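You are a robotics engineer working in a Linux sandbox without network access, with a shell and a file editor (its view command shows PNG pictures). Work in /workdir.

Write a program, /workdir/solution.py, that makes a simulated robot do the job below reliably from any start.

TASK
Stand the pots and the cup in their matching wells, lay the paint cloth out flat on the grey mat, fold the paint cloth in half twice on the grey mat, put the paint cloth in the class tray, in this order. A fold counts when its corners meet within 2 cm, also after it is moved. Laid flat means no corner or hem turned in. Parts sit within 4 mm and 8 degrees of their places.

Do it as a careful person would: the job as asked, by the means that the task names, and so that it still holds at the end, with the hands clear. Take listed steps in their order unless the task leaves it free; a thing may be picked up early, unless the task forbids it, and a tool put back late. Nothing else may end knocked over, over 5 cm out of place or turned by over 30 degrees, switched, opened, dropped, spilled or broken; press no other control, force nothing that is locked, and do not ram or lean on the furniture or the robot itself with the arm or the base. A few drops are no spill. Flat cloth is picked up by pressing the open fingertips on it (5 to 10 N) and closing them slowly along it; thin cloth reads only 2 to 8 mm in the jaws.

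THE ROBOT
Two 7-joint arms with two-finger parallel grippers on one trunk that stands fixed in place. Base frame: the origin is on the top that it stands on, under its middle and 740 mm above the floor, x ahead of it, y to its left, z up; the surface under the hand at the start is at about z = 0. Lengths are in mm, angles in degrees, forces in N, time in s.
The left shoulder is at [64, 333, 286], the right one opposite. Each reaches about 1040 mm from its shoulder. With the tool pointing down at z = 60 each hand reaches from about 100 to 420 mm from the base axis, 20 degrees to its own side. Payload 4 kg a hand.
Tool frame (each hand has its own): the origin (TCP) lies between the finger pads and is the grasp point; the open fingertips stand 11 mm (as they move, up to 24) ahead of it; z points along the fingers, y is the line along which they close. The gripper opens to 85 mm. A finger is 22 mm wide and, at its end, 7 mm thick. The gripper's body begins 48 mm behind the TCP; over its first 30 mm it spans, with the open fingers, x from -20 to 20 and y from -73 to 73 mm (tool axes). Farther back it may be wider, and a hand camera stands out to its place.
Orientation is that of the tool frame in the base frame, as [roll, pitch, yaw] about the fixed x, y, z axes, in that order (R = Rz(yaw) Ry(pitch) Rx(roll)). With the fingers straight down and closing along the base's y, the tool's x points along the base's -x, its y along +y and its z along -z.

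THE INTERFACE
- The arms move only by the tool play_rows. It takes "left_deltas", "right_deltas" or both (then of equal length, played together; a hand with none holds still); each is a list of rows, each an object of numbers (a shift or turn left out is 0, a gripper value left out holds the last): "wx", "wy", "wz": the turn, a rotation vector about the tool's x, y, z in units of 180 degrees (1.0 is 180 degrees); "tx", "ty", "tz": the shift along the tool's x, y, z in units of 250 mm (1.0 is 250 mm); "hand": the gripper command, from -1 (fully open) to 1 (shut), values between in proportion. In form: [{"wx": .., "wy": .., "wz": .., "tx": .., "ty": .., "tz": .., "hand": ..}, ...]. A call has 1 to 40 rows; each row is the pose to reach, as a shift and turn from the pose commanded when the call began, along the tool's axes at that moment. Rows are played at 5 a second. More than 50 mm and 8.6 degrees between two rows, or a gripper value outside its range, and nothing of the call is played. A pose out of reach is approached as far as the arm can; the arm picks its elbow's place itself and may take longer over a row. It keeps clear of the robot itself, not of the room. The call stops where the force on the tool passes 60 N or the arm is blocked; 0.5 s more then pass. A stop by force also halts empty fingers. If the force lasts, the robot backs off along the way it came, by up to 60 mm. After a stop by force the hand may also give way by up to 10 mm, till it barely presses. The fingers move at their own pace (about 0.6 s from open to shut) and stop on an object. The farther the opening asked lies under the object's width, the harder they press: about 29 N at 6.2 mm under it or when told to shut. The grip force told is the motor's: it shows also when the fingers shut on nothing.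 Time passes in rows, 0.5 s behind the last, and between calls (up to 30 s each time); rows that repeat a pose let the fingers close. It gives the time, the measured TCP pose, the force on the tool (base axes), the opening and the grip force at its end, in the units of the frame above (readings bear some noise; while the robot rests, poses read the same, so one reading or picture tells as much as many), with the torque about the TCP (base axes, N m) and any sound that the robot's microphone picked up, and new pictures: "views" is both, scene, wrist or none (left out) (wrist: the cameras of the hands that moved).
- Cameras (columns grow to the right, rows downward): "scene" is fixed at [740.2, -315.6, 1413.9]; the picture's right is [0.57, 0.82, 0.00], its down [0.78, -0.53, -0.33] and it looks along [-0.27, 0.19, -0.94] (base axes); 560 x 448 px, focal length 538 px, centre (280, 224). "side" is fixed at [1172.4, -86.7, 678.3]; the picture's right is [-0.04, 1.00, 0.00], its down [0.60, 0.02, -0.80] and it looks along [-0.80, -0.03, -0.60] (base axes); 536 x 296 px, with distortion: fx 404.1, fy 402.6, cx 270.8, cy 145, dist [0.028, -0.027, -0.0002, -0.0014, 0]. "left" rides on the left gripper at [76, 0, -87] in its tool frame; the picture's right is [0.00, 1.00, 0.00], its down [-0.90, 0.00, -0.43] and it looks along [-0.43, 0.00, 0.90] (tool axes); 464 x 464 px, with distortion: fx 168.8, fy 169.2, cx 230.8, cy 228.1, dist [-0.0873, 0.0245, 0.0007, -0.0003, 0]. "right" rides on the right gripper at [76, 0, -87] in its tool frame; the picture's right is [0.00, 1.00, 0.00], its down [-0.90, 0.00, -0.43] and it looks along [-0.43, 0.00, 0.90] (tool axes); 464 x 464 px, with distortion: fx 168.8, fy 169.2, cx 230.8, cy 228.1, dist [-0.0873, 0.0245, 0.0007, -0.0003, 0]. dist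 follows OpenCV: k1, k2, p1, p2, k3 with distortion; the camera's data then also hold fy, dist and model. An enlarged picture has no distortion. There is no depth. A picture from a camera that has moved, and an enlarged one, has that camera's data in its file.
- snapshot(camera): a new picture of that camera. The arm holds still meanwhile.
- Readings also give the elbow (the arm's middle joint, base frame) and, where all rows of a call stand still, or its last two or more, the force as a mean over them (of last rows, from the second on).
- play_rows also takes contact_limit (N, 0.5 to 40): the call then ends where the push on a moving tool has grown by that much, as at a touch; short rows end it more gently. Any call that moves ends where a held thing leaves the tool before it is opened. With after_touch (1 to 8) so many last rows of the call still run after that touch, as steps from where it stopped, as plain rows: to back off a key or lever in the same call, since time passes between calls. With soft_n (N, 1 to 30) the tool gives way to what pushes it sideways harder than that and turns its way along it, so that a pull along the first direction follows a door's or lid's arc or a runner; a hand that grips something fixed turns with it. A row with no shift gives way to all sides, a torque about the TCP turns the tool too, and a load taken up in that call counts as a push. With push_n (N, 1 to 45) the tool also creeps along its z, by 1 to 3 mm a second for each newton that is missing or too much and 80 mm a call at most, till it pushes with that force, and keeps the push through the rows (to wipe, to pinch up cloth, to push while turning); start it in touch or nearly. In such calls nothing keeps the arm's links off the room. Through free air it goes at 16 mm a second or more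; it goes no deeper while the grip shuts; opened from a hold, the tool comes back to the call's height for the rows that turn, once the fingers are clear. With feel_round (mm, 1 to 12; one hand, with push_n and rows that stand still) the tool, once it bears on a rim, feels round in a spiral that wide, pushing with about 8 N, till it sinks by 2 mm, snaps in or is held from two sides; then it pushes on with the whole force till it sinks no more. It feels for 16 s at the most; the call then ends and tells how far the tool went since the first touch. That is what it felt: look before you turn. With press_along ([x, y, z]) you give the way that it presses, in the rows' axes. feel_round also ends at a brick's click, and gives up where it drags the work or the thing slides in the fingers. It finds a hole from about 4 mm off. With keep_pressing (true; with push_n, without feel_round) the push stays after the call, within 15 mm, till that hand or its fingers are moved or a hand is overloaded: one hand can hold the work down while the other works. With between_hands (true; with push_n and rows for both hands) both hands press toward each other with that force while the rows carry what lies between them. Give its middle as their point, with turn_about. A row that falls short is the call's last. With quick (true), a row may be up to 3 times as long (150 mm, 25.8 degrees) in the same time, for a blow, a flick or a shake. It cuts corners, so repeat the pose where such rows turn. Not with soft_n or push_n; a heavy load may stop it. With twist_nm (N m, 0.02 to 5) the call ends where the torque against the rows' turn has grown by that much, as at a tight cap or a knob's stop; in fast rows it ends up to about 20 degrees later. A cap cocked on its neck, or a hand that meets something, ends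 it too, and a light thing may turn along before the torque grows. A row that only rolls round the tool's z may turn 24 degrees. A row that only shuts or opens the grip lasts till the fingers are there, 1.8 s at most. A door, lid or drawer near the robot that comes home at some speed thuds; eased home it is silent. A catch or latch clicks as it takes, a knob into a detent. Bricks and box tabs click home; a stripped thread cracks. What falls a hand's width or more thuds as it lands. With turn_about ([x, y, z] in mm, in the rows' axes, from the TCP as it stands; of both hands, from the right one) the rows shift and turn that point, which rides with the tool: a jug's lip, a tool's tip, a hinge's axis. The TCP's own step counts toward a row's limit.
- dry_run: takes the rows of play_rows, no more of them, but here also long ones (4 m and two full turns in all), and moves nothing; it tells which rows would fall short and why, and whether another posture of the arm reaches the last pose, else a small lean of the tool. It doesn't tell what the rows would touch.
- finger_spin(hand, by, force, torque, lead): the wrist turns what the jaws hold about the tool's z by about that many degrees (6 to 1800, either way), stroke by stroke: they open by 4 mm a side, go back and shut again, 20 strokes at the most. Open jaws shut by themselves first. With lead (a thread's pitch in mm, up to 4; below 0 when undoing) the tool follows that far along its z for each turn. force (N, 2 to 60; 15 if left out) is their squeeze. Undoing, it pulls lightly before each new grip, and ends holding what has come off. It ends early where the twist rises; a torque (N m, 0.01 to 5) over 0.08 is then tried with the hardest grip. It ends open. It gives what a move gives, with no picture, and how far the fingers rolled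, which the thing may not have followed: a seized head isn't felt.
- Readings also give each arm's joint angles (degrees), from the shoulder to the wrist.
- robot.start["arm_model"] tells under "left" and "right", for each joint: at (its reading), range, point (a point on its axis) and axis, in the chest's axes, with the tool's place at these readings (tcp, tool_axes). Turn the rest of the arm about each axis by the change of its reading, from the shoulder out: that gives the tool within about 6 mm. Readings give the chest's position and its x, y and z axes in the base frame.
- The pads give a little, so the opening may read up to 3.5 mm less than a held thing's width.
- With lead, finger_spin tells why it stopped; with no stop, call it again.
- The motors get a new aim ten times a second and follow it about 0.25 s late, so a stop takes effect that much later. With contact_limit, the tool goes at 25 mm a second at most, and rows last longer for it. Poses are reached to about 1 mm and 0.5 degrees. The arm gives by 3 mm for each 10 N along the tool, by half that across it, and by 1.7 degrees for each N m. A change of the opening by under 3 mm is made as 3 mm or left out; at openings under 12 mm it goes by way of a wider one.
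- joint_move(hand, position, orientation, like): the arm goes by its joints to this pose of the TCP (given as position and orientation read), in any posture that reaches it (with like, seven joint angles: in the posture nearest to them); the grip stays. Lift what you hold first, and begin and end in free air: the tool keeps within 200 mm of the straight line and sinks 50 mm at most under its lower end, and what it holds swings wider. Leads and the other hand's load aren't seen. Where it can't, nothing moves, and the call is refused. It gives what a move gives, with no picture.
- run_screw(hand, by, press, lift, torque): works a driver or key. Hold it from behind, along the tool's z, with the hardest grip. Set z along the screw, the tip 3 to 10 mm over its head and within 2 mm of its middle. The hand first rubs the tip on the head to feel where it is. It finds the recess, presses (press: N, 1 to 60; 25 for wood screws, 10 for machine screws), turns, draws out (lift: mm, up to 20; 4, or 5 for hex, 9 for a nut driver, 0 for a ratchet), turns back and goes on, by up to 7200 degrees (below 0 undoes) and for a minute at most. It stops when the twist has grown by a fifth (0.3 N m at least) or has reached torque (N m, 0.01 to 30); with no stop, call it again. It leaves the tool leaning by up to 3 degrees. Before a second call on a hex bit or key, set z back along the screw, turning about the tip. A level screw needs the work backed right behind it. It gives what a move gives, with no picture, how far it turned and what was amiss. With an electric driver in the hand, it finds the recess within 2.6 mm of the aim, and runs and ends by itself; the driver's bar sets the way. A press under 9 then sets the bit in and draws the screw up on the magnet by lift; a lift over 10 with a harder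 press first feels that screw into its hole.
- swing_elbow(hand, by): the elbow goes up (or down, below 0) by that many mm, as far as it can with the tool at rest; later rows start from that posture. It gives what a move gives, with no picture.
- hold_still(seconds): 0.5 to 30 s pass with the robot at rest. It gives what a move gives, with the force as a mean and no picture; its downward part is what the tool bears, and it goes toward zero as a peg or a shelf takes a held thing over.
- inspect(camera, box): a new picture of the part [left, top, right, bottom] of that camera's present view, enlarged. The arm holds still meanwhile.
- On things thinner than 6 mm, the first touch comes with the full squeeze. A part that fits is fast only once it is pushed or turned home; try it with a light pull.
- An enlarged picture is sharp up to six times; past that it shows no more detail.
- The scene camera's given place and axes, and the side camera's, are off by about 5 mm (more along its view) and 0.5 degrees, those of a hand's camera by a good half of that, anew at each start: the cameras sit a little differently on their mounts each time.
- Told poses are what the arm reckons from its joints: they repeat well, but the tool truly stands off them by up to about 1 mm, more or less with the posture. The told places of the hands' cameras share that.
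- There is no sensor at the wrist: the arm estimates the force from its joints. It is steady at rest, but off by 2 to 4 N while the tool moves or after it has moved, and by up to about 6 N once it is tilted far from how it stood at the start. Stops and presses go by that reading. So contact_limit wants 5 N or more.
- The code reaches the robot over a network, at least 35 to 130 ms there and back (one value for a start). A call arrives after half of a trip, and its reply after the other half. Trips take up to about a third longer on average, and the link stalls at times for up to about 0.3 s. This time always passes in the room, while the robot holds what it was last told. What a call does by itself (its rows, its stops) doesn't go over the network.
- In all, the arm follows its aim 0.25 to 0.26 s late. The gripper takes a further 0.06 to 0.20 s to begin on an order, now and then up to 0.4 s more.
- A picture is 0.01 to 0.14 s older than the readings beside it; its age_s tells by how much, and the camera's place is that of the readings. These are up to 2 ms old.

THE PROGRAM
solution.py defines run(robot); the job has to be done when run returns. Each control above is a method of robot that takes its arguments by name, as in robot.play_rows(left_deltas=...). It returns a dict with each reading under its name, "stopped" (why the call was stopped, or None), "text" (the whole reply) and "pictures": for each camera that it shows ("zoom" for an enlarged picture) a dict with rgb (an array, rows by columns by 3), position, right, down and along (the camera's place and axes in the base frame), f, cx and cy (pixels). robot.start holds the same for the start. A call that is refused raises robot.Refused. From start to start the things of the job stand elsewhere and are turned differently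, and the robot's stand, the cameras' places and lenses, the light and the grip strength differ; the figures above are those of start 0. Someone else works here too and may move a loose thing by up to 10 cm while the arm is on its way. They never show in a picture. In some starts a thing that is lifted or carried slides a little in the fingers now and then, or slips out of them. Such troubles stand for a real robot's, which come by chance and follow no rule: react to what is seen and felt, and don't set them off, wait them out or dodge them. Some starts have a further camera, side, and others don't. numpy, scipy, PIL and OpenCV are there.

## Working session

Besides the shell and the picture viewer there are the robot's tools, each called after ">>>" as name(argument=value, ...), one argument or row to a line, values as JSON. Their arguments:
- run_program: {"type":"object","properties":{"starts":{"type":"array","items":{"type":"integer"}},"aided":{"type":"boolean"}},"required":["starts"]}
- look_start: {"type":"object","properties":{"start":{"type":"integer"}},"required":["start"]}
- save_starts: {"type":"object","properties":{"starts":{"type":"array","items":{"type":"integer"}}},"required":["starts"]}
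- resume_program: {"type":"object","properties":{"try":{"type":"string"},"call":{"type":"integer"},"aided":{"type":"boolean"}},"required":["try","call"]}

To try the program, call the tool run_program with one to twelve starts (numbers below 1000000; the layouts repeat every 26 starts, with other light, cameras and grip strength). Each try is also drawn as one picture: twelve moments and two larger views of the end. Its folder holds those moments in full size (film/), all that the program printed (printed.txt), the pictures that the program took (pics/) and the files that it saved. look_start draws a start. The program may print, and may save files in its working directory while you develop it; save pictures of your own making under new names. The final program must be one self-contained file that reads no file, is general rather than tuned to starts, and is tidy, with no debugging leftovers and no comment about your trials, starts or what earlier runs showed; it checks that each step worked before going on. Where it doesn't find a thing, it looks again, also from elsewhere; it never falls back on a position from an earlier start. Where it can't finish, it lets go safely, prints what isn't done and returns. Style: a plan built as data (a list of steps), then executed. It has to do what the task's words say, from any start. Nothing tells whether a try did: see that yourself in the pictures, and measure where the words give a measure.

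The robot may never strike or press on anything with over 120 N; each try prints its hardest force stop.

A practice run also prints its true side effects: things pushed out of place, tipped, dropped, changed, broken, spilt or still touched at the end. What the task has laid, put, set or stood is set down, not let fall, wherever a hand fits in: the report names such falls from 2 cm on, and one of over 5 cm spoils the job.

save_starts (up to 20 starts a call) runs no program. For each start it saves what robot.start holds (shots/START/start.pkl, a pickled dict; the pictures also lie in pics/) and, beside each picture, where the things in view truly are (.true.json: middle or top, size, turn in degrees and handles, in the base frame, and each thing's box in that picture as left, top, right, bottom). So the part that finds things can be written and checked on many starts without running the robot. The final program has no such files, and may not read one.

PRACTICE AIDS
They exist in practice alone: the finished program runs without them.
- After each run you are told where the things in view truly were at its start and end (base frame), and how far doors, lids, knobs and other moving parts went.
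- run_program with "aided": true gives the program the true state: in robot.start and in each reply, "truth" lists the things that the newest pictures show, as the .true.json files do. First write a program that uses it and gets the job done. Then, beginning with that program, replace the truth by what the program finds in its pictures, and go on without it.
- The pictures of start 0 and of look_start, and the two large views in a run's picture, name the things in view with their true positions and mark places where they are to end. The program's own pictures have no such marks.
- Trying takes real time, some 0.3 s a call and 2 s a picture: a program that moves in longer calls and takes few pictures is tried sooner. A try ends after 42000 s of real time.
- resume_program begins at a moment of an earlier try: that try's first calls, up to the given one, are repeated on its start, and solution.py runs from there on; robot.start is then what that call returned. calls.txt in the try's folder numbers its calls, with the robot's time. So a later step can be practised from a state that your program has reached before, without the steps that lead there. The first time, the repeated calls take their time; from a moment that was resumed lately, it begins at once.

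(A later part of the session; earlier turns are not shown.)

```bash
cd /workdir && cat src/a_motion.py src/b_camera.py
```

```text
import collections
import copy
import functools
import itertools
import math

import cv2
import numpy as np
from scipy import ndimage, optimize
from scipy.spatial.transform import Rotation

HANDS = ("left", "right")
SHOULDER = {"left": np.array([60.0, 330.0, 286.0]), "right": np.array([60.0, -330.0, 286.0])}
UPPER_ARM, FOREARM, WRIST_TO_TCP = 421.0, 314.0, 309.5
FINGERS_DOWN = np.diag([-1.0, 1.0, -1.0])
FULL_GAP = 85.0
ROWS_PER_S = 5


def norm(v):
    return float(np.linalg.norm(v))


def unit(v):
    v = np.asarray(v, float)
    return v / max(norm(v), 1e-9)


def heading(v):
    return math.degrees(math.atan2(v[1], v[0]))


def along(degrees):
    return np.array([math.cos(math.radians(degrees)), math.sin(math.radians(degrees))])


def cross(a, b):
    return np.array([a[1] * b[2] - a[2] * b[1], a[2] * b[0] - a[0] * b[2], a[0] * b[1] - a[1] * b[0]])


def wrap(degrees):
    return (degrees + 180.0) % 360.0 - 180.0


def at(xy, z):
    return np.array([xy[0], xy[1], z], float)


def tip_ahead(gap):
    """How far the fingertips stand ahead of the TCP at this opening."""
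    return 24.3 - 57.2 * (1 - math.sqrt(1 - (gap / 114.3 - 0.09) ** 2))


class Pose:
    """A tool pose: the fingers point down, turned by yaw, then leant over.

    At yaw 0 the jaws close along y and the camera is on the -x side. Yaw is not wrapped, so
    that it also tells how the wrist is wound. lean is a level vector in degrees that points
    to where the wrist leans."""

    def __init__(self, p, yaw, lean=(0.0, 0.0)):
        self.p, self.yaw, self.lean = np.array(p, float), float(yaw), np.array(lean, float)

    def axes(self):
        tilt = cv2.Rodrigues(np.radians([-self.lean[1], self.lean[0], 0.0]))[0]
        return tilt @ cv2.Rodrigues(np.radians([0.0, 0.0, self.yaw]))[0] @ FINGERS_DOWN

    def but(self, p=None, z=None, yaw=None, lean=None):
        p = self.p if p is None else p
        return Pose(p if z is None else at(p, z), self.yaw if yaw is None else yaw,
                    self.lean if lean is None else lean)

    def shifted(self, by):
        return self.but(p=self.p + by)

    def toward(self, other, share):
        return Pose(self.p + (other.p - self.p) * share, self.yaw + (other.yaw - self.yaw) * share,
                    self.lean + (other.lean - self.lean) * share)


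def azimuth(hand, pose):
    return heading(pose.p - WRIST_TO_TCP * pose.axes[:, 2] - SHOULDER[hand])


def wound(hand, pose):
    """The same pose, with the winding of the yaw that the wrist's range allows."""
    base = azimuth(hand, pose)
    return pose.but(yaw=base + (pose.yaw - base) % 360.0)


def posture(hand, pose):
    """Joint angles with the elbow up, and the degrees to spare at the tightest joint."""
    axes = pose.axes
    tool = axes[:, 2]
    reach = pose.p - WRIST_TO_TCP * tool - SHOULDER[hand]
    span = norm(reach)
    cosine = (span ** 2 - UPPER_ARM ** 2 - FOREARM ** 2) / (2 * UPPER_ARM * FOREARM)
    if abs(cosine) >= 1:
        return None, -abs(span - 490.0) / 5
    elbow = math.acos(cosine)
    shoulder = math.acos(reach[2] / span) - math.atan2(FOREARM * math.sin(elbow), UPPER_ARM + FOREARM * cosine)
    out = unit(at(reach, 0))
    side = cross([0, 0, 1], out)
    fore = out * math.sin(shoulder + elbow) + at((0, 0), math.cos(shoulder + elbow))
    hinge = unit(cross(fore, tool))
    twist = math.degrees(math.atan2(cross(side, hinge) @ fore, side @ hinge))
    bend = math.degrees(math.acos(np.clip(fore @ tool, -1, 1)))
    roll = math.degrees(math.atan2(cross(hinge, -axes[:, 1]) @ tool, -hinge @ axes[:, 1]))
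    expected = heading(out) + 180.0 - pose.yaw
    roll = expected + wrap(roll - expected)
    sign = 1 if hand == "left" else -1
    joints = [-sign * heading(out), math.degrees(shoulder), 0.0, math.degrees(elbow), sign * twist, bend, sign * roll]
    spare = min(145 - joints[3], joints[3] - 12, 117 - bend, bend, 175 - abs(roll), 175 - abs(twist))
    return joints, spare


def swing(hand, start, end):
    """Poses from start to end that take the wrist round the arm's base, with the lean turning along."""
    def polar(pose):
        wrist = (pose.p - WRIST_TO_TCP * pose.axes[:, 2] - SHOULDER[hand])[:2]
        lean = [pose.lean @ along(pose.yaw), pose.lean @ along(pose.yaw + 90)]
        return np.array([norm(wrist), heading(wrist), pose.p[2], pose.yaw, *lean])

    a, b = polar(start), polar(end)
    count = 1 + int(max(abs(b[1] - a[1]) / 15, abs(b[3] - a[3]) / 40))
    poses = []
    for k in range(1, count + 1):
        radius, bearing, z, yaw, ahead, aside = a + (b - a) * k / count
        pose = Pose((0, 0, 0), yaw, ahead * along(yaw) + aside * along(yaw + 90))
        wrist = SHOULDER[hand][:2] + radius * along(bearing)
        poses.append(pose.but(p=wrist + WRIST_TO_TCP * pose.axes[:2, 2], z=z))
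    return poses


class Trouble(Exception):
    """A step that can't be done."""


class Rig:
    """Moves the two arms through poses in the base frame."""

    def __init__(self, robot):
        self.robot = robot
        self.now = robot.start
        self.aim = {}
        self.mount = {hand: np.zeros(6) for hand in HANDS}

    def call(self, name, **arguments):
        reply = getattr(self.robot, name)(**arguments)
        if "left_position" in reply:
            self.now = reply
        return reply

    def pose(self, hand):
        axes = Rotation.from_euler("xyz", self.now[hand + "_orientation"], degrees=True).as_matrix()
        up = -axes[:, 2]
        pose = Pose(self.now[hand + "_position"], 0.0, unit(up[:2]) * math.degrees(math.acos(min(up[2], 1.0))))
        yaw = heading((pose.axes @ FINGERS_DOWN).T @ -axes[:, 0])
        roll = self.now[hand + "_joint angles"][6] * (1 if hand == "left" else -1)
        expected = azimuth(hand, pose.but(yaw=yaw)) + 180.0 - roll
        return pose.but(yaw=expected + wrap(yaw - expected))

    def gap(self, hand):
        return self.now[hand + "_finger_gap"]

    def origin(self, hand):
        """The commanded pose: the reading, unless the hand was left pressing on something."""
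        return self.aim.get(hand) or self.pose(hand)

    def rows(self, hand, track):
        start = self.origin(hand)
        back = start.axes.T
        rows = []
        for pose, gap in track:
            shift = back @ (pose.p - start.p) / 250.0
            turn = Rotation.from_matrix(back @ pose.axes).as_rotvec() / math.pi
            row = dict(zip(("tx", "ty", "tz", "wx", "wy", "wz"), map(float, [*shift, *turn])))
            if gap is not None:
                row["hand"] = float(np.clip(1 - 2 * gap / FULL_GAP, -1, 1))
            rows.append(row)
        return rows

    def play(self, tracks, pressing=False, **options):
        """Plays a (pose, gap) for each row; returns why it was stopped, or None."""
        for first in range(0, len(next(iter(tracks.values()))), 40):
            parts = {hand: track[first:first + 40] for hand, track in tracks.items()}
            reply = self.call("play_rows", **{h + "_deltas": self.rows(h, t) for h, t in parts.items()}, **options)
            for hand, part in parts.items():
                self.aim[hand] = part[-1][0] if pressing and not reply["stopped"] else None
            trace(self, tracks)  #D
            if reply["stopped"]:
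                return reply["stopped"]
        return None

    def tracks(self, ways, speed, gap=None, turn_rate=40.0):
        """Rows through each hand's list of poses, with the hands in step."""
        here = {hand: self.origin(hand) for hand in ways}
        tracks = {hand: [] for hand in ways}
        for stage in zip(*ways.values()):
            goal = dict(zip(ways, stage))
            seconds = max(max(norm(goal[h].p - here[h].p) / speed,
                              math.hypot(goal[h].yaw - here[h].yaw, norm(goal[h].lean - here[h].lean)) / turn_rate)
                          for h in ways)
            count = max(1, math.ceil(seconds * ROWS_PER_S))
            for hand in ways:
                tracks[hand] += [(here[hand].toward(goal[hand], (k + 1) / count), gap) for k in range(count)]
            here = goal
        return tracks

    def move(self, ways, speed=220.0, gap=None, rest=0, **options):
        ways = {hand: way if isinstance(way, list) else [way] for hand, way in ways.items()}
        tracks = self.tracks(ways, speed, gap)
        return self.play({hand: track + track[-1:] * rest for hand, track in tracks.items()}, **options)

    def jump(self, hand, pose, like=None):
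        """Goes by the joints to a pose, with the elbow up."""
        self.call("joint_move", hand=hand, position=[float(v) for v in pose.p],
                  orientation=[float(v) for v in Rotation.from_matrix(pose.axes).as_euler("xyz", degrees=True)],
                  like=[float(v) for v in (like or posture(hand, pose)[0])])
        self.aim[hand] = None

    def reset_elbow(self, hand, pose, limit=22):
        """If the elbow has wandered to the side, goes to a pose in free air with it up again."""
        if abs(self.now[hand + "_joint angles"][2]) < limit:
            return False
        here = self.pose(hand)
        self.move({hand: here.but(z=max(here.p[2], 220))})
        try:
            self.jump(hand, pose)
        except self.robot.Refused as why:
            log("   jump refused", why)  #D
            return False
        trace(self, [hand], "elbow")  #D
        return True

    def reachable(self, ways):
        """Whether the robot itself finds every pose of these ways in reach and clear of its body."""
        rows = {hand + "_deltas": self.rows(hand, [(pose, None) for pose in way]) for hand, way in ways.items()}
        try:
            text = self.call("dry_run", **rows)["text"]
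            log("   dry:", text[:150])  #D
            return "fall short" not in text
        except self.robot.Refused as why:
            log("   dry refused", why)  #D
            return False

    def view(self, camera):
        """The camera's picture from the last call, or else a new one."""
        picture = (self.now.get("pictures") or {}).get(camera)
        return self.as_view(camera, picture or self.call("snapshot", camera=camera)["pictures"][camera])

    def as_view(self, camera, picture):
        return View(picture, self.gap(camera)).remounted(self.mount[camera]) if camera in HANDS else View(picture)

    def zoom(self, camera, centre, radius):
        """An enlarged picture of a circle on the table."""
        view = self.view(camera)
        pixels = view.pixels([at(centre + radius * along(turn), 0) for turn in range(0, 360, 30)])
        size = view.rgb.shape[1::-1]
        box = np.clip([pixels.min(axis=0), pixels.max(axis=0)], 0, size).round().astype(int).ravel().tolist()
        return self.as_view(camera, self.call("inspect", camera=camera, box=box)["pictures"]["zoom"])


WOOD = np.array([166.0, 136.0, 97.0])


def ramp(value, zero, one):
    return np.clip((value - zero) / (one - zero), 0.0, 1.0)


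class View:
    """One picture with its camera."""

    def __init__(self, picture, gap=None):
        self.rgb = np.asarray(picture["rgb"]).astype(np.float32)
        self.position = np.array(picture["position"], float)
        self.axes = np.array([picture["right"], picture["down"], picture["along"]], float)
        self.focal = np.array([picture["f"], picture.get("fy") or picture["f"]], float)
        self.centre = np.array([picture["cx"], picture["cy"]], float)
        self.dist = np.array(picture["dist"] if picture.get("dist") is not None else np.zeros(5), float)
        self.clear = np.ones(self.rgb.shape[:2], np.float32)
        if gap is not None:
            self.clear[self.fingers(gap)] = 0

    def fingers(self, gap):
        """The part of a hand camera's picture that its own gripper covers at this opening."""
        rows, columns = np.indices(self.rgb.shape[:2])
        across = np.abs(columns - self.centre[0]) / self.focal[0]
        pad = gap / 252.0
        edge = np.interp(across, (pad - 0.03, pad - 0.02, pad + 0.11, pad + 0.25, pad + 0.5, 1.4),
                         (0.6, 0.08, 0.08, 0.31, 0.35, 0.85))
        return (rows - self.centre[1]) / self.focal[1] > edge

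    def remounted(self, error):
        """This view with the camera shifted (mm) and turned (degrees) along its own axes."""
        view = copy.copy(self)
        view.position = self.position + error[:3] @ self.axes
        view.axes = Rotation.from_rotvec(error[3:], degrees=True).as_matrix().T @ self.axes
        return view

    def pixels(self, points):
        """Where points of the base frame show; far outside for points behind the camera."""
        local = (np.asarray(points, float) - self.position) @ self.axes.T
        depth = np.maximum(local[..., 2], 1e-3)
        x, y = local[..., 0] / depth, local[..., 1] / depth
        r2 = np.minimum(x * x + y * y, 9.0)
        k1, k2, p1, p2, k3 = self.dist
        radial = 1 + r2 * (k1 + r2 * (k2 + r2 * k3))
        bent = np.stack([x * radial + 2 * p1 * x * y + p2 * (r2 + 2 * x * x),
                         y * radial + p1 * (r2 + 2 * y * y) + 2 * p2 * x * y], -1)
        return np.clip(bent * self.focal + self.centre - 0.5, -5000, 5000)

    def sample(self, image, points):
        """The image's values at a two-dimensional array of points, 0 where they don't show."""
        pixels = self.pixels(points).astype(np.float32)
        return cv2.remap(image, pixels[..., 0], pixels[..., 1], cv2.INTER_LINEAR, borderValue=0)

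    def shade(self):
        return np.log(self.rgb + 20.0)

    def tones(self):
        """Logarithms of red and of blue over green, and of the brightness, balanced on the wood."""
        rgb = cv2.GaussianBlur(self.rgb, (0, 0), 0.6) + 6.0
        table = Grid((0, -500), (620, 300), 8.0).points()
        seen = self.sample(rgb, table)[self.sample(self.clear, table) > 0.99]
        red, blue = seen[:, 0] / seen[:, 1], seen[:, 2] / seen[:, 1]
        wood = seen[(red > 1.08) & (red < 1.45) & (blue > 0.55) & (blue < 0.83)]
        if len(wood) > 100:
            rgb = rgb * ((WOOD + 6.0) / np.median(wood, axis=0)).astype(np.float32)
        r, g, b = np.log(rgb).transpose(2, 0, 1)
        return r - g, b - g, g - np.float32(math.log(WOOD[1] + 6.0))

    def paints(self):
        """For each paint, how much each pixel looks like it."""
        red, blue, light = self.tones
        level = np.clip(128 + 80 * light * self.clear, 0, 255).astype(np.uint8)
        light = light - np.clip((cv2.medianBlur(level, 121) - np.float32(128)) / 80, -0.6, 0.3)
        plain = ramp(np.abs(red), 0.17, 0.10) * ramp(blue, -0.24, -0.15) * ramp(blue, 0.30, 0.20)
        dull = ramp(red, -0.17, -0.10) * ramp(red, 0.40, 0.30) * ramp(blue, -0.48, -0.38) * ramp(blue, 0.30, 0.20)
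        return {"white": plain * ramp(blue, -0.13, -0.07) * ramp(light, 0.12, 0.32),
                "black": np.maximum(plain * ramp(light, -0.15, -0.30), dull * ramp(light, -0.55, -0.80)),
                "yellow": ramp(red, 0.26, 0.16) * ramp(red, -0.20, -0.12) * ramp(blue + red, -0.30, -0.44),
                "red": ramp(red, 0.48, 0.70),
                "blue": ramp(blue, 0.22, 0.42),
                "green": ramp(red, -0.12, -0.25) * ramp(blue, -0.02, -0.12),
                "teal": ramp(red, -0.35, -0.55) * ramp(blue, -0.15, -0.08) * ramp(blue, 0.35, 0.25),
                "beige": (ramp(red, 0.15, 0.10) * ramp(red, -0.06, -0.02) * ramp(blue, -0.06, -0.10)
                          * ramp(blue, -0.45, -0.38))}


class Grid:
    """A level raster in the base frame: rows run along x, columns along y."""

    def __init__(self, low, high, step):
        self.low, self.step = np.array(low, float), step
        self.x, self.y = np.meshgrid(np.arange(low[0], high[0], step), np.arange(low[1], high[1], step), indexing="ij")

    @classmethod
    def around(cls, centre, radius, step):
        return cls(np.asarray(centre)[:2] - radius, np.asarray(centre)[:2] + radius, step)

    def points(self, z=0.0):
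        return np.stack([self.x, self.y, np.full(self.x.shape, float(z))], -1)

    def place(self, cells):
        return self.low + np.asarray(cells, float) * self.step

    def cell(self, xy):
        return (np.asarray(xy, float)[..., :2] - self.low) / self.step

    def peak(self, score):
        cell = np.unravel_index(np.argmax(score), score.shape)
        return self.place(cell), float(score[cell])

    def ring_mean(self, image, outer, inner=-1.0):
        reach = int(outer / self.step)
        distance = np.hypot(*np.mgrid[-reach:reach + 1, -reach:reach + 1]) * self.step
        kernel = ((distance <= outer) & (distance > inner)).astype(np.float32)
        return cv2.filter2D(image, -1, kernel / kernel.sum(), borderType=cv2.BORDER_CONSTANT)
```

```bash
cd /workdir && cat src/f_sight.py src/h_plan.py src/x_dev.py src/x_exp.py src/e18.py; cat t17.py
```

```text
LONG, SHORT = 391.0, 272.0
STRIPES = (26.0, 41.5)


def spots(firsts, seconds):
    return np.array(list(itertools.product(firsts, seconds)), float)


def sides_of(quad):
    return np.linalg.norm(np.roll(quad, -1, axis=0) - quad, axis=1)


class Corner(collections.namedtuple("Corner", "xy course side score tip")):
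    """A corner of the cloth. Its long hem runs along course; its short hem goes off to the left (side 1) or right."""

    def place(self, on_long, on_short):
        return self.xy + on_long * along(self.course) + on_short * along(self.course + 90 * self.side)

    @property
    def sure(self):
        return self.score - 0.3 * (1 - self.tip)


class ClothSight:
    """What one picture shows of the cloth, on a level raster."""

    STRIPE_RUN = np.arange(4, 80, 8)
    LOOKS_OF_CORNER = (("plain", spots((4, 11, 18), STRIPE_RUN[2:])),
                       ("red", spots(STRIPES, STRIPE_RUN)),
                       ("plain", spots((33.7, 50), STRIPE_RUN)),
                       ("bare", spots((-4, -9), np.arange(-4, 80, 8))),
                       ("bare", spots(np.arange(-4, 54, 8), (-4, -9))))
    TIP = np.array([(6.0, 6.0), (5.0, 10.0), (10.0, 5.0)])

    def __init__(self, view, centre, radius=330.0, height=1.0):
        self.grid = grid = Grid.around(centre, radius, 1.5)
        points = grid.points(height)
        self.seen = view.sample(view.clear, points) > 0.99
        r, g, b = np.log(view.sample(cv2.GaussianBlur(view.rgb, (0, 0), 0.5), points) + 6.0).transpose(2, 0, 1)
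        tones = np.stack([r - g, b - g, g])
        inked = self.seen & (np.abs(tones[1] + 0.16) < 0.16)
        lines = ndimage.white_tophat(tones[0], 9) > 0.1
        from_bold, from_print = (ndimage.distance_transform_edt(~(inked & printed)) * grid.step
                                 for printed in (tones[0] > 0.52, (tones[0] > 0.52) | lines))
        beside = self.seen & (from_bold > 3) & (from_bold < 9) & (np.abs(tones[0]) < 0.14) & (tones[1] < -0.02)
        beige = np.median(tones[:, beside], axis=1) if beside.sum() > 60 else (0.02, -0.12, np.percentile(g, 97))
        red, blue, light = tones - np.reshape(beige, (3, 1, 1))
        hue = np.maximum.reduce([blue / 0.18, (blue + 0.057 * red) / -0.24, red / -0.15, red / 0.16 * (from_print > 5)])
        dark = ramp(light + 1.08 * np.maximum(red, 0) * (from_print <= 5), 0.0, -0.45)
        bare = ramp(0.65 * hue + 0.35 * dark, 0.3, 0.7)
        self.picture = view.sample(view.rgb, points)  #D
        self.maps = {"cloth": (1 - bare) * self.seen, "bare": bare * self.seen}
        self.maps["red"] = self.maps["cloth"] * ramp(red, 0.15, 0.5)
        self.maps["plain"] = self.maps["cloth"] - self.maps["red"]

    def values(self, kind, xy):
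        cells = np.moveaxis(self.grid.cell(xy), -1, 0)
        return ndimage.map_coordinates(self.maps[kind], cells, order=1)

    def patch(self):
        """The raster cells of the one patch of cloth that bears the most print."""
        solid = ndimage.binary_opening(self.maps["cloth"] > 0.5, iterations=3)
        solid = ndimage.binary_closing(solid, iterations=2)
        labels, count = ndimage.label(solid)
        weights = ndimage.sum(self.maps["red"] * ndimage.binary_dilation(self.maps["plain"] > 0.8, iterations=3) + 0.02,
                              labels, np.arange(1, count + 1))
        if count == 0 or weights.max() < 80:
            return np.zeros_like(solid)
        return ndimage.binary_fill_holes(labels == 1 + np.argmax(weights))

    def places(self, inset=0):
        """The places on the patch that lie at least this far inside it."""
        return self.grid.place(np.argwhere(ndimage.distance_transform_edt(self.patch) * self.grid.step > inset))

    @property
    def centre(self):
        return self.places().mean(axis=0) if self.patch.any() else None

    @property
    def share(self):
        """The patch's area as a share of the whole cloth's."""
        return self.patch.sum() * self.grid.step ** 2 / (LONG * SHORT)

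    @property
    def cut_off(self):
        """Whether the patch reaches to where the picture ends."""
        return bool((self.patch & ~ndimage.binary_erosion(self.seen, iterations=6)).any())

    def likeness(self, xy, course, side):
        """How well each part of a corner's pattern matches, for arrays of places and courses."""
        turn = np.radians(course)[..., None, None]
        ahead = np.concatenate([np.cos(turn), np.sin(turn)], -1)
        aside = side * np.concatenate([-np.sin(turn), np.cos(turn)], -1)
        return np.array([self.values(kind, xy[..., None, :] + at[:, :1] * ahead + at[:, 1:] * aside).mean(axis=-1)
                         for kind, at in self.LOOKS_OF_CORNER + (("plain", self.TIP),)])

    def corner_near(self, xy, course, side):
        def misfit(trial):
            parts = self.likeness(trial[:2], trial[2], side)
            edges = self.values("cloth", [Corner(trial[:2], trial[2], side, 0, 0).place(*at) for at in hems])
            return -parts[:5].sum() - 0.3 * parts[5] + 0.5 * np.abs(edges - 0.5).mean()

        hems = np.vstack([spots([0], range(24, 70, 9)), spots(range(24, 58, 6), [0])])
        first = np.array([*xy, course])
        best = optimize.minimize(misfit, first, method="Nelder-Mead", options={
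            "initial_simplex": first + np.vstack([np.zeros(3), 3 * np.eye(3)]), "xatol": 0.2, "fatol": 0.003}).x
        parts = self.likeness(best[:2], best[2], side)
        return Corner(best[:2], wrap(best[2]), side, float(parts[:5].prod() ** 0.5), float(parts[5]))

    def corners(self):
        """The corners that lie open with nothing around them, the clearest first."""
        share = self.grid.ring_mean(self.patch.astype(np.float32), 30)
        outside = ndimage.distance_transform_edt(~self.patch) * self.grid.step
        places = self.grid.place(2 * np.argwhere(((share > 0.1) & (share < 0.36) & (outside < 16))[::2, ::2]))
        courses = np.arange(0.0, 360.0, 6.0)
        found = []
        for side in (1, -1):
            scores = self.likeness(places[:, None], courses[None], side)[:5].prod(axis=0)
            while scores.size and scores.max() > 0.15:
                place, course = np.unravel_index(np.argmax(scores), scores.shape)
                found.append(self.corner_near(places[place], courses[course], side))
                scores[np.linalg.norm(places - places[place], axis=1) < 35] = 0
        found = [corner for corner in found if corner.sure > 0.55]
        found += [corner for corner in self.frame if all(norm(corner.xy - seen.xy) > 20 for seen in found)
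                  and self.values("cloth", [corner.place(8, 45), corner.place(45, 8)]).min() > 0.5]
        return sorted(found, key=lambda corner: -corner.sure)

    def frame(self):
        """If the cloth lies flat but for its corners: where these belong, in turn and beginning with a long hem."""
        if self.share < 0.9:
            return []
        quad = self.outline()
        quad = np.roll(quad, np.argmax(sides_of(quad)) % 2, axis=0)
        if np.abs(sides_of(quad) - [LONG, SHORT] * 2).max() > 10:
            return []
        courses = [heading(quad[k ^ 1] - quad[k]) for k in range(4)]
        return [Corner(xy, course, np.sign(wrap(heading(quad.mean(axis=0) - xy) - course)), 0.9, 0.0)
                for xy, course in zip(quad, courses)]

    def tips(self):
        """The points at which the patch sticks out, as corners of no known side. Stripes speak for a true corner."""
        places, tips = self.places(), []
        for turn in range(0, 360, 20) if len(places) else ():
            xy = places[np.argmax(places @ along(turn))]
            near = places[np.linalg.norm(places - xy, axis=1) < 70]
            pointed = 1 - len(near) * self.grid.step ** 2 / (math.pi * 70 ** 2 / 2)
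            score = 0.6 * min(pointed, 0.5) + min(self.values("red", near).mean(), 0.15)
            tips.append(Corner(xy, heading(near.mean(axis=0) - xy), 0, score, 1.0))
        tips.sort(key=lambda tip: -tip.score)
        return [tip for k, tip in enumerate(tips) if all(norm(tip.xy - better.xy) > 40 for better in tips[:k])]

    def hems(self):
        """Pairs of open corners with a whole hem between them, and that hem's length."""
        for first, second in itertools.combinations(self.corners, 2):
            line = second.xy - first.xy
            for length, turn in ((LONG, 0), (SHORT, 90)):
                askew = max(abs(wrap(first.course + turn * first.side - heading(line))),
                            abs(wrap(second.course + turn * second.side - heading(-line))))
                if first.side != second.side and -45 < norm(line) - length < 12 and askew < 25:
                    yield first, second, length

    def lies_flat(self):
        """Whether the whole cloth shows, with no corner or hem turned in."""
        whole = [corner for corner in self.corners if corner.score > 0.6 and corner.tip > 0.85]
        if not self.frame or not all(any(norm(place.xy - c.xy) < 8 for c in whole) for place in self.frame):
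            return False
        quad = np.array([corner.place(8, 8) for corner in self.frame])
        cover = [self.values("cloth", np.linspace(a, b, 60)) for a, b in zip(quad, np.roll(quad, -1, axis=0))]
        return ndimage.uniform_filter1d(np.concatenate(cover), 6).min() > 0.5

    def outline(self):
        """The corners, in turn, of the four straight lines that fit the patch's rim."""
        rims, _ = cv2.findContours(self.patch.astype(np.uint8), cv2.RETR_EXTERNAL, cv2.CHAIN_APPROX_NONE)
        rim = self.grid.place(max(rims, key=len)[:, 0, ::-1]).astype(np.float32)
        quad = cv2.boxPoints(cv2.minAreaRect(rim)).astype(float)
        for reach in (25, 8):
            lines = []
            for a, b in zip(quad, np.roll(quad, -1, axis=0)):
                way = unit(b - a)
                on, off = (rim - a) @ way, (rim - a) @ (-way[1], way[0])
                near = rim[(np.abs(off) < reach) & (on > 12) & (on < norm(b - a) - 12)]
                fit = cv2.fitLine(near, cv2.DIST_HUBER, 0, 0.01, 0.01).ravel() if len(near) > 20 else (*way, *a)
                lines.append(cross((fit[2], fit[3], 1), (fit[2] + fit[0], fit[3] + fit[1], 1)))
            meets = np.array([cross(lines[k - 1], lines[k]) for k in range(4)], float)
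            quad = meets[:, :2] / meets[:, 2:]
        return quad + [unit(xy - quad.mean(axis=0)) for xy in quad]


Mat = collections.namedtuple("Mat", "centre far edge")
MAT_SIZE = np.array([500.0, 540.0])


def find_mat(view):
    """The grey mat's middle, the x of its far side and that of the table's edge beyond it (or None)."""
    grid = Grid((0, -500), (950, 700), 3.0)
    seen = view.sample(view.clear, grid.points())
    red, blue, light = (view.sample(tone, grid.points()) for tone in view.tones)
    grey = ramp(blue, -0.08, -0.02) * ramp(np.abs(red + 0.04), 0.16, 0.10) * ramp(np.abs(light + 0.1), 0.6, 0.4)
    wood = ramp(red, 0.10, 0.16) * ramp(blue, -0.15, -0.25)
    size = (MAT_SIZE / grid.step).round().astype(int)
    score = cv2.blur(((grey - wood) * seen).astype(np.float32), tuple(size[::-1]), borderType=cv2.BORDER_CONSTANT)
    centre, share = grid.peak(score)
    if share < 0.3:
        return None
    far = centre[0] + MAT_SIZE[0] / 2
    beside = (np.abs(grid.y - centre[1]) < 220) & (seen > 0.99)
    profile = (blue * beside).sum(axis=1) / np.maximum(beside.sum(axis=1), 1)
    rise = np.convolve(profile, [0.25] * 4 + [0] + [-0.25] * 4, "same")
    rise *= (np.abs(grid.x[:, 0] - far - 95) < 80) & (ndimage.minimum_filter1d(beside.sum(axis=1), 11) > 40)
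    return Mat(centre, far, grid.x[np.argmax(rise), 0] if rise.max() > 0.06 else None)


Step = collections.namedtuple("Step", "what do check builds_on_last", defaults=(None, False))
SETBACKS = 8


def make_plan(pots, cloth):
    """The job's steps. One with no check of its own goes on till it sees that it is done."""
    return [Step("find the tray and its wells", pots.find_wells),
            *[Step(f"stand the {vessel.name} in its well", functools.partial(pots.stand, vessel)) for vessel in VESSELS],
            Step("find the grey mat", cloth.find_mat),
            Step("lay the cloth flat on the mat", cloth.lay_flat),
            Step("fold the cloth once", cloth.fold_once, cloth.is_folded_once, True),
            Step("fold the cloth a second time", cloth.fold_twice, cloth.is_folded_twice, True),
            Step("put the cloth in the tray", cloth.put_in_tray, cloth.is_in_tray, True),
            Step("see that the pots and the cup still stand in their wells", pots.restand)]


def worked(step, cloth):
    try:
        step.do()
        return step.check is None or step.check()
    except Mishap as mishap:
        log("MISHAP", mishap)  #D
        cloth.let_go()
        return False


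def execute(plan, cloth):
    """Does the steps in turn. After a setback it goes back to the last step whose result still holds."""
    index = setbacks = 0
    try:
        while index < len(plan):
            if worked(plan[index], cloth):
                log("DONE", plan[index].what, cloth.rig.now["t"])  #D
                index += 1
                continue
            setbacks += 1
            log("SETBACK", plan[index].what, cloth.rig.now["t"])  #D
            if setbacks > SETBACKS:
                raise Trouble("too many setbacks")
            while plan[index].builds_on_last and not (plan[index - 1].check and plan[index - 1].check()):
                index -= 1
    except (Trouble, Mishap) as trouble:
        print(f"Stopped: {trouble}. Not done:", "; ".join(step.what for step in plan[index:]))
        log("TROUBLE", trouble)  #D


def run(robot):
    rig = Rig(robot)
    pots = PotWork(rig)
    cloth = ClothWork(rig, pots)
    try:  #D
        execute(make_plan(pots, cloth), cloth)
    except Exception:  #D
        import traceback; log(traceback.format_exc())  #D
    cloth.withdraw()
    log("END", rig.now["t"], round(time.time() - T0))  #D
import time
T0 = time.time()
def log(*a):
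    with open('log.txt', 'a') as f: print(*a, file=f)
def thing(r, name):
    return [t for t in (r.get('truth') or []) if t['name'].startswith(name)]
def true_xy(g, v):
    t = thing(g.now, v.paint + ' ')
    return t[0]['centre'] if t else ''
def trace(g, hands, tag=''):
    L = g.now; g.n = getattr(g, 'n', 0) + 1
    log(f"     .{tag} t={L['t']} R{time.time()-T0:.0f}", *[f"{h[0]}:{L[h+'_position']} F{[round(v) for v in L[h+'_ft_force']]} g{L[h+'_finger_gap']} q{[round(v) for v in L[h+'_joint angles']]}".replace(', ',',') for h in hands], ' '.join(L.get('pictures') or {}))
    for l in L['text'].split('\n'):
        if not l.startswith(('t:', 'left_', 'right_', 'chest', 'left joints', 'right joints')): log('       !', l[:220])
def truth(g, r=None, quiet=False):
    t = thing(r or g.now, 'paint cloth')
    if not t:
        t = thing(g.call('snapshot', camera='scene'), 'paint cloth')
    if t:
        t = t[0]; g.open = t.get('lies_open')
        if not quiet: log('  TRUE cloth', {k: v for k, v in t.items() if k not in ('name', 'box', 'corners')})
        return np.array(t['own_corners']), np.array(t['centre'])
V = dict(rounds=20, cap=6000)
def short_truth(g, r=None):
    t = thing(r or g.now, 'paint cloth')
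    if t: g.C = np.array(t[0]['own_corners']); g.open = t[0].get('lies_open')
    return (str(np.array(t[0]['own_corners']).round().astype(int).tolist()).replace(' ', ''), t[0].get('lies_open')) if t else None
def overtime():
    if time.time() - T0 > V.get('cap', 3000): raise Trouble('time')
def peek(W, tag):
    if V.get('peek', True):
        r = W.rig.call('snapshot', camera='scene'); log('PEEK', tag, r.get('t'), short_truth(W.rig, r))
    overtime()
def report(W, sight, hand):
    g = W.rig; g.k = getattr(g, 'k', 0) + 1; T = short_truth(g); C = g.C[:, :2] if T else np.zeros((4, 2))
    log('SIGHT', g.k, hand, g.now['t'], T, [(int(np.argmin(np.linalg.norm(C - k.xy, axis=1))), round(float(np.min(np.linalg.norm(C - k.xy, axis=1)))), k.side, round(k.score, 2), round(k.tip, 1)) for k in sight.corners])
    G = sight.grid; im = np.ascontiguousarray(sight.picture.astype(np.uint8)); px = lambda p: tuple(int(round(x)) for x in G.cell(p)[::-1])
    for k in sight.corners:
        cv2.line(im, px(k.place(-5, -5)), px(k.place(55, -5)), (0, 255, 0), 1); cv2.line(im, px(k.place(-5, -5)), px(k.place(-5, 80)), (0, 255, 0), 1)
    for k, p in enumerate(C): cv2.circle(im, px(p), 4, [(0, 255, 0), (0, 255, 255), (0, 0, 255), (255, 0, 255)][k], 1)
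    cv2.imwrite('sight%02d.png' % g.k, im[::-1, ::-1, ::-1])
    overtime()
def mismatch(g):
    if not hasattr(g, 'C'): return None
    C = g.C[:, :2]
    return round(norm(C[0] - C[1])), round(norm(C[2] - C[3])), round(max(norm(p - q) for p in C for q in C))
import os, re
SETUP = {13: ([495.66, -313.28], [-0.88, 2.07, 3.25, -0.07, 0.74, 0.47], (411., 166.))}
def setup(robot, cap=2400):
    global T0; T0 = time.time()
    g = Rig(robot); S = int(re.search(r'start(\d+)', os.getcwd())[1]); V.update(cap=cap)
    tray, mount, mat = SETUP[S]
    g.mount['right'] = np.array(mount)
    P = PotWork.__new__(PotWork); P.rig = g; P.tray = Tray(tray, 0, []); W = ClothWork(g, P)
    W.mat = Mat(np.array(mat), mat[0] + 250, mat[0] + 290); W.hands.tray = P.tray
    return g, W, W.hands
def pics(g, tag, target, r=110, cams=('scene', 'side')):
    g.np = getattr(g, 'np', 0) + 1
    for cam in cams:
        if cam in HANDS: v = g.as_view(cam, g.call('snapshot', camera=cam)['pictures'][cam])
        else:
            g.fixed = getattr(g, 'fixed', {})
            if cam not in g.fixed:
                try: g.fixed[cam] = View(g.robot.snapshot(camera=cam)['pictures'][cam])
                except Exception: g.fixed[cam] = None
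            v = g.fixed[cam]
            if v is None: continue
        px = v.pixels([target + r * np.array(d) for d in np.vstack([np.eye(3), -np.eye(3)])])
        c = v.pixels([target])[0]; h = min(max((px.max(0) - px.min(0)).max() / 2, 30), 140)
        box = np.clip([c - h, c + h], 0, v.rgb.shape[1::-1]).round().astype(int).ravel().tolist()
        try: z = g.call('inspect', camera=cam, box=box)
        except g.robot.Refused as e: log('inspect refused', e); continue
        cv2.imwrite('x%02d_%s_%s.png' % (g.np, tag, cam), np.asarray(z['pictures']['zoom']['rgb'])[..., ::-1])
        t = short_truth(g, z)
    log('PIC', g.np, tag, g.now['t'], t, {h: (tip_of(g.pose(h)).round().astype(int).tolist(), round(g.pose(h).yaw), g.gap(h)) for h in HANDS})
    overtime()
def corners(g):
    short_truth(g, g.call('snapshot', camera='scene')); return g.C.copy()
def spread_of(C): return round(max(norm(p - q) for p in C for q in C))
def arm_balls(hand, pose, gap=50):
    j = posture(hand, pose)[0]; wrist = pose.p - WRIST_TO_TCP * pose.axes[:, 2]
    out = unit(at(wrist - SHOULDER[hand], 0)); s = math.radians(j[1])
    elbow = SHOULDER[hand] + UPPER_ARM * (math.sin(s) * out + math.cos(s) * UP)
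    b = hand_balls(gap); B = [np.hstack([pose.p + b[:, :3] @ pose.axes.T, b[:, 3:]])]
    for a, c in ((SHOULDER[hand], elbow), (elbow, wrist)): B.append(np.hstack([np.linspace(a, c, 10), np.full((10, 1), 52)]))
    return np.vstack(B)
def arms_room(l, r):
    a, b = arm_balls('left', l), arm_balls('right', r)
    return round(float((np.linalg.norm(a[:, None, :3] - b[None, :, :3], axis=2) - a[:, 3:] - b[:, 3]).min()))
def flap(A0, K, far):
    d = unit(far - K); n = np.array([d[1], -d[0]])
    if (K - A0[:2]) @ n < 0: n = -n
    h = (K - A0[:2]) @ n
    return d, n, lambda th: at(A0[:2] + h * (1 - math.cos(math.radians(th))) * n, h * math.sin(math.radians(th)) + 3)
def take_faces(g, H, hand, pose, wide=66):
    g.move({hand: [pose.shifted(-40 * pose.axes[:, 2]), pose]}, speed=90, gap=wide, rest=1)
    pics(g, 'astride', tip_of(pose), 60, ('scene', 'side', hand))
    g.play({hand: [(pose, x) for x in (50, 36, 24, 13, 0, 0)]}); H.held.add(hand)
    pics(g, 'closed', tip_of(pose), 60, ('scene', 'side', hand))
def run(robot):
    g, W, H = setup(robot); H.held = set(HANDS); P = lambda: {h: g.pose(h) for h in HANDS}
    try:
        H.go(follow(P(), {h: [(H.tip(h) + (-80, 0, 0), 0)] for h in HANDS}), speed=100)
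        H.release(['left'], -AHEAD)
        C = corners(g); K = C[np.argsort(C[:, 1])[:2], :2].mean(axis=0); A0 = H.tip('right'); y0 = g.pose('right').yaw
        log('K', K, 'A0', A0, y0)
        d, n, apex = flap(A0, K, np.array([A0[0] - 14, K[1] + 136]))
        b = wound('left', tip_pose(at(K + 37 * d - 3 * n, 6), heading(-d) + 180, -10 * d))
        A = lambda th: tip_pose(apex(th), y0 + heading(n) * th / 90, np.array([-25, -8]) * min(th / 30, 1))
        g.move({'right': [A(15), A(30), A(45)]}, speed=90, rest=1)
        pics(g, 'f45', at(K + 60 * d, 30))
        here = g.pose('left'); g.move({'left': [here.but(z=140), b.shifted(-110 * b.axes[:, 2])]}, gap=66)
        for th in (60, 75, 90):
            g.move({'right': [A(th)]}, speed=90, rest=1); pics(g, 'f%d' % th, at(K + 50 * d, 25), 80, ('scene', 'side', 'left'))
        take_faces(g, H, 'left', b)
        a, b = g.pose('right'), g.pose('left'); ta, tb = tip_of(a), tip_of(b); span = norm(ta - tb); mid = (ta + tb) / 2; h0 = heading(tb - ta)
        log('span', span, 'heading', h0)
        def pair(xy, z, hd, la, lb, ya):
            return {'right': tip_pose(at(xy - span / 2 * along(hd), z), ya, la), 'left': tip_pose(at(xy + span / 2 * along(hd), z), b.yaw + hd - h0, lb)}
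        lane = 120
        st = [pair(mid[:2], 130, h0 + 15, (-25, -10), 8 * along(h0), a.yaw + 5), pair(mid[:2], 210, 15, (-18, -12), (6, 4), a.yaw + 15),
              pair(np.array([490, 80]), 290, 55, (-10, -14), (4, 10), 355), pair(np.array([500, lane]), 300, 90, (0, -14), (0, 14), 360)]
        log([arms_room(s['left'], s['right']) for s in st], [easy(h, s[h]) for s in st for h in HANDS])
        H.go({h: [s[h] for s in st] for h in HANDS}, speed=130, rest=2)
        pics(g, 'hang', at((500, lane), 160), 170)
        pts = [(W.mat.edge + 40, 290), (W.mat.edge + 40, 35), (400, 25), (355, 20)]
        ys = {h: H.tip(h)[1] for h in HANDS}
        ways = follow(P(), {h: [(np.array([x, ys[h], z]), 0) for x, z in pts] for h in HANDS})
        H.go({h: w[:1] for h, w in ways.items()}, speed=150); H.go({h: w[1:] for h, w in ways.items()}, speed=110, rest=1)
        pics(g, 'drawn', at((480, lane), 10), 170)
        C = corners(g); T = C[np.argsort(-C[:, 0])[:2], :2].mean(axis=0); flat = {h: H.tip(h) for h in HANDS}
        xc = T[0] - 136; log('tail', T, 'xc', xc, flat)
        def arc(h, th):
            R = xc - flat[h][0] + 8
            return np.array([xc + R * math.cos(math.radians(th)), ys[h], 9 + 0.85 * R * math.sin(math.radians(th))])
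        ways = follow(P(), {h: [(arc(h, th), 0) for th in (150, 120, 90, 60, 35, 15, 0)] for h in HANDS})
        H.go({h: w[:3] for h, w in ways.items()}, speed=110, rest=1); pics(g, 'page', at((xc + 40, lane), 50), 130, ('scene', 'side', 'left', 'right'))
        H.go({h: w[3:6] for h, w in ways.items()}, speed=90, rest=1); pics(g, 'low', at((xc + 90, lane), 20), 110)
        H.go({h: w[6:] for h, w in ways.items()}, speed=60, rest=1); pics(g, 'down', at((xc + 90, lane), 20), 110)
        H.release(['left'], AHEAD, 36); H.release(['right'], (0, -1), 36)
        W.place = np.array([xc + 68, lane]); W.shows_fold(SECOND_FOLD, 4); pics(g, 'folded', at(W.place, 5), 120); log('MISMATCH2', spread_of(g.C), W.quad.round())
        q = W.quad; O, Hh = q[:2][np.argsort(q[:2, 1])]; S = q[2:][np.argmin(q[2:, 1])]; e1, e2 = unit(Hh - O), unit(S - O)
        xy = O + 16 * e1 + 20 * e2
        plan = H.plan([Move(0, {'left': Pinch(xy, heading(e2), 10.0, 50.0, True)}, {'left': [(at(xy + 21 * e2, 30), 0)]})])
        H.pinch(plan); pics(g, 'Opinch', at(O, 10), 70, ('scene', 'side', 'left'))
        A0 = H.tip('left'); y0 = g.pose('left').yaw
        d, n, apex = flap(A0, S, O + 170 * e1); turn = wrap(heading(n) - heading(e2))
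        A = lambda th: tip_pose(apex(th), y0 + turn * th / 90, 25 * d * min(th / 30, 1))
        g.move({'left': [A(th) for th in (15, 30, 50, 70, 85)]}, speed=80, rest=1); pics(g, 'Oflap', at(S + 40 * d, 25), 90)
        b = wound('right', tip_pose(at(S + 45 * d - 3 * n, 14), heading(-d) + 180, -25 * d)); log('B', b.yaw, easy('right', b), room_between(b, g.pose('left')))
        H.go(H.approach({'right': b.shifted(-90 * b.axes[:, 2])}), gap=66); pics(g, 'Opre', tip_of(b), 70, ('right',))
        take_faces(g, H, 'right', b)
        H.release(['left'], -d, 50); H.go(H.approach({})); pics(g, 'alone', tip_of(b), 110)
        tb = H.tip('right'); b = g.pose('right')
        g.move({'right': [tip_pose(at(tb, 100), b.yaw, b.lean), tip_pose(at(tb, 215), b.yaw, -30 * d)]}, speed=110, rest=3); pics(g, 'hang4', at(tb, 120), 130)
        log('HANG', spread_of(g.C))
    except Exception as e:
        import traceback; log(traceback.format_exc())
import sys, os, importlib, numpy as np
sys.path.insert(0,'/workdir'); import solution as S; from fake import Fake
os.makedirs('/tmp/x_start13',exist_ok=True); os.chdir('/tmp/x_start13')
S.log=lambda *a: print(*a) if not str(a[0]).startswith('     .') else None
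f=Fake(13,S)
for h,p in (('right',(459.3,-3.6,28.5)),('left',(461.7,244.7,26.9))):
    f.yaw[h]=270; f._set(h,np.array(p),S.Pose(p,270).axes); f.st[h+'_finger_gap']=2.5
f.start=dict(f.st)
S.pics=lambda g,tag,*a,**k: print('PIC',tag,{h:(S.tip_of(g.pose(h)).round().tolist(),round(g.pose(h).yaw),g.pose(h).lean.round().tolist()) for h in S.HANDS},S.arms_room(g.pose('left'),g.pose('right')))
Cs=[np.array([[560,259,1],[564,256,2],[562,-21,8],[559,-16,1.]]),np.array([[600,225,1],[600,225,2],[600,225,8],[600,225,1.]])]
def corners(g): g.C=Cs.pop(0); return g.C
S.corners=corners
def shows(W,*a): W.quad=np.array([[464,30],[464,225],[600,225],[600,30.]])
S.ClothWork.shows_fold=shows
S.run(f)
```

```bash
cd /workdir && cp -r src src_035 && grep -n "class Tray" -A48 src/c_rigid.py | head -80; grep -n "def check_tray" -A32 src/d_pots.py; grep -n "^PARK\|^ROBOT_POSTS\|^VESSELS\|def posts" -A4 src/*.py | head -50
```

```text
12:class Tray:
13-    """The class tray. Its own axes: u from the wells to the open part, v along the wells."""
14-
15-    TOP, FLOOR = 20.0, 6.0
16-    DOTS = np.array([(-68.0, -51.8 + 38.0 * k) for k in range(5)])
17-    POT_WELLS = DOTS - (24.0, 0.0)
18-    CUP_WELL = np.array([-90.0, -93.4])
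19-    BAY, BAY_SIZE = np.array([27.0, 0.0]), np.array([174.0, 234.0])
20-
21-    def __init__(self, centre, yaw, paints):
22-        self.centre, self.yaw, self.paints = np.array(centre, float), float(yaw), list(paints)
23-
24-    @property
25-    def axes(self):
26-        return np.array([along(self.yaw), along(self.yaw + 90)])
27-
28-    def place(self, uv):
29-        return self.centre + np.asarray(uv, float) @ self.axes
30-
31-    def local(self, xy):
32-        return (np.asarray(xy, float)[..., :2] - self.centre) @ self.axes.T
33-
34-    def holds(self, xy, margin=0.0):
35-        """Whether these places all lie in the tray's open part."""
36-        return bool((np.abs(self.local(xy) - self.BAY) < self.BAY_SIZE / 2 + margin).all())
37-
38-    def well(self, vessel):
39-        return self.place(self.CUP_WELL if vessel is CUP else self.POT_WELLS[self.paints.index(vessel.paint)])
40-
41-    def dots(self):
42-        return np.column_stack([self.place(self.DOTS), np.full(5, self.TOP)])
43-
44-
45-def find_tray(views):
46-    """The tray by its row of five painted wells and the dots beside them, or None."""
47-    grid = Grid((150, -700), (700, 0), 3.0)
48-    paints = [pot.paint for pot in POTS]
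49-    wells, dots = {}, {}
50-    for paint in paints:
51-        wells[paint] = np.zeros(grid.x.shape, np.float32)
52-        dots[paint] = np.zeros(grid.x.shape, np.float32)
53-        for view in views:
54-            seen = view.paints[paint] * view.clear
55-            floor = view.sample(seen, grid.points(Tray.FLOOR + 2))
56-            top = view.sample(seen, grid.points(Tray.TOP))
57-            wells[paint] += np.maximum(grid.ring_mean(floor, 9) - 2 * grid.ring_mean(floor, 26, 20), 0)
58-            dots[paint] += np.maximum(grid.ring_mean(top, 3.1) - 2 * grid.ring_mean(top, 12, 8), 0)
59-    best = (0.0, None)
60-    for yaw in np.arange(-45.0, 45.1, 2.5):
165:    def check_tray(self):
166-        """Looks where the tray is now, and returns that view."""
167-        yaw = self.tray.yaw + (90 if self.rig.pose("right").yaw < 180 else 270)
168-        for height in (200, 380, 200):
169-            view, dots = self.look_at_tray(yaw, height, 55)
170-            if len(dots) >= 3 and height < 300:
171-                tray = fit_tray(self.tray, [(view, dots)], False)[0]
172-                log("  tray check", len(dots), (tray.dots() - self.tray.dots())[[0, 4], :2].round(1).tolist())  #D
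173-                if np.abs(tray.dots() - self.tray.dots()).max() > 0.8:
174-                    self.tray = tray
175-                break
176-        return view
177-
178-    def tray_stays(self):
179-        """Whether the marks that show past the held vessel are still where they were."""
180-        view = self.rig.view("right")
181-        misses = [norm(pixel - view.pixels(self.tray.dots()[k])) for k, pixel in find_dots(view, self.tray, 10).items()]
182-        log("  dots", np.round(misses, 2))  #D
183-        return bool(misses) and np.median(misses) < 2.5
184-
185-    def posts(self, but):
186-        """The table, the tray and the other vessels."""
187-        posts = [(300, 0, 2000, 0), (*self.tray.place(Tray.BAY), 135, Tray.FLOOR)]
188-        posts += [(*self.tray.place((u, v)), 15, Tray.TOP) for u in (-106, -90, -74) for v in np.linspace(-109, 109, 15)]
189-        walls = [(117, v) for v in range(-120, 121, 6)] + [(u, v) for u in range(-60, 120, 6) for v in (-120, 120)]
190-        posts += [(*self.tray.place(uv), 4, Tray.TOP) for uv in walls]
191-        for vessel, lie in self.lies.items():
192-            radius = vessel.rim + 1 + norm(lie.axis[:2]) * vessel.height / 3
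193-            posts += [(*lie.centre[:2], radius, lie.centre[2] + vessel.height / 2)] * (vessel is not but)
194-        posts += [(*self.tray.well(v), v.rim + 1, v.height + Tray.FLOOR) for v in self.stood - {but}]
195-        return np.array(posts, float)
196-
197-    def holds(self, hand, vessel, lie):
src/c_rigid.py:7:VESSELS = [CUP] + POTS
src/c_rigid.py-8-UP = np.array([0.0, 0.0, 1.0])
src/c_rigid.py-9-TABLE = ((-100.0, -640.0), (720.0, 540.0))
src/c_rigid.py-10-
src/c_rigid.py-11-
--
src/d_pots.py:3:PARK = {"left": Pose((400, 540, 330), 150), "right": Pose((460, -470, 330), 110)}
src/d_pots.py-4-REST = Pose((420, -250, 250), 180)
src/d_pots.py:5:ROBOT_POSTS = np.array([(0, 0, 48, 50), (52, -11, 15, 105), (52, 11, 15, 105), (25, 0, 28, 105), (-10, 0, 28, 200),
src/d_pots.py-6-                        (-50, 0, 32, 400), (-100, 0, 50, 900), (60, -330, 58, 340), (60, 330, 58, 340)], float)
src/d_pots.py-7-SURVEY_LOOKS = [[((400, -330), 90), ((290, -130), 130)],
src/d_pots.py-8-                [((520, -150), 90), ((360, -430), 60), ((230, -30), 170)],
src/d_pots.py-9-                [((560, -400), 120), ((400, 50), 120), ((300, -200), 200)]]
--
src/d_pots.py:185:    def posts(self, but):
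src/d_pots.py-186-        """The table, the tray and the other vessels."""
src/d_pots.py-187-        posts = [(300, 0, 2000, 0), (*self.tray.place(Tray.BAY), 135, Tray.FLOOR)]
src/d_pots.py-188-        posts += [(*self.tray.place((u, v)), 15, Tray.TOP) for u in (-106, -90, -74) for v in np.linspace(-109, 109, 15)]
src/d_pots.py-189-        walls = [(117, v) for v in range(-120, 121, 6)] + [(u, v) for u in range(-60, 120, 6) for v in (-120, 120)]
```

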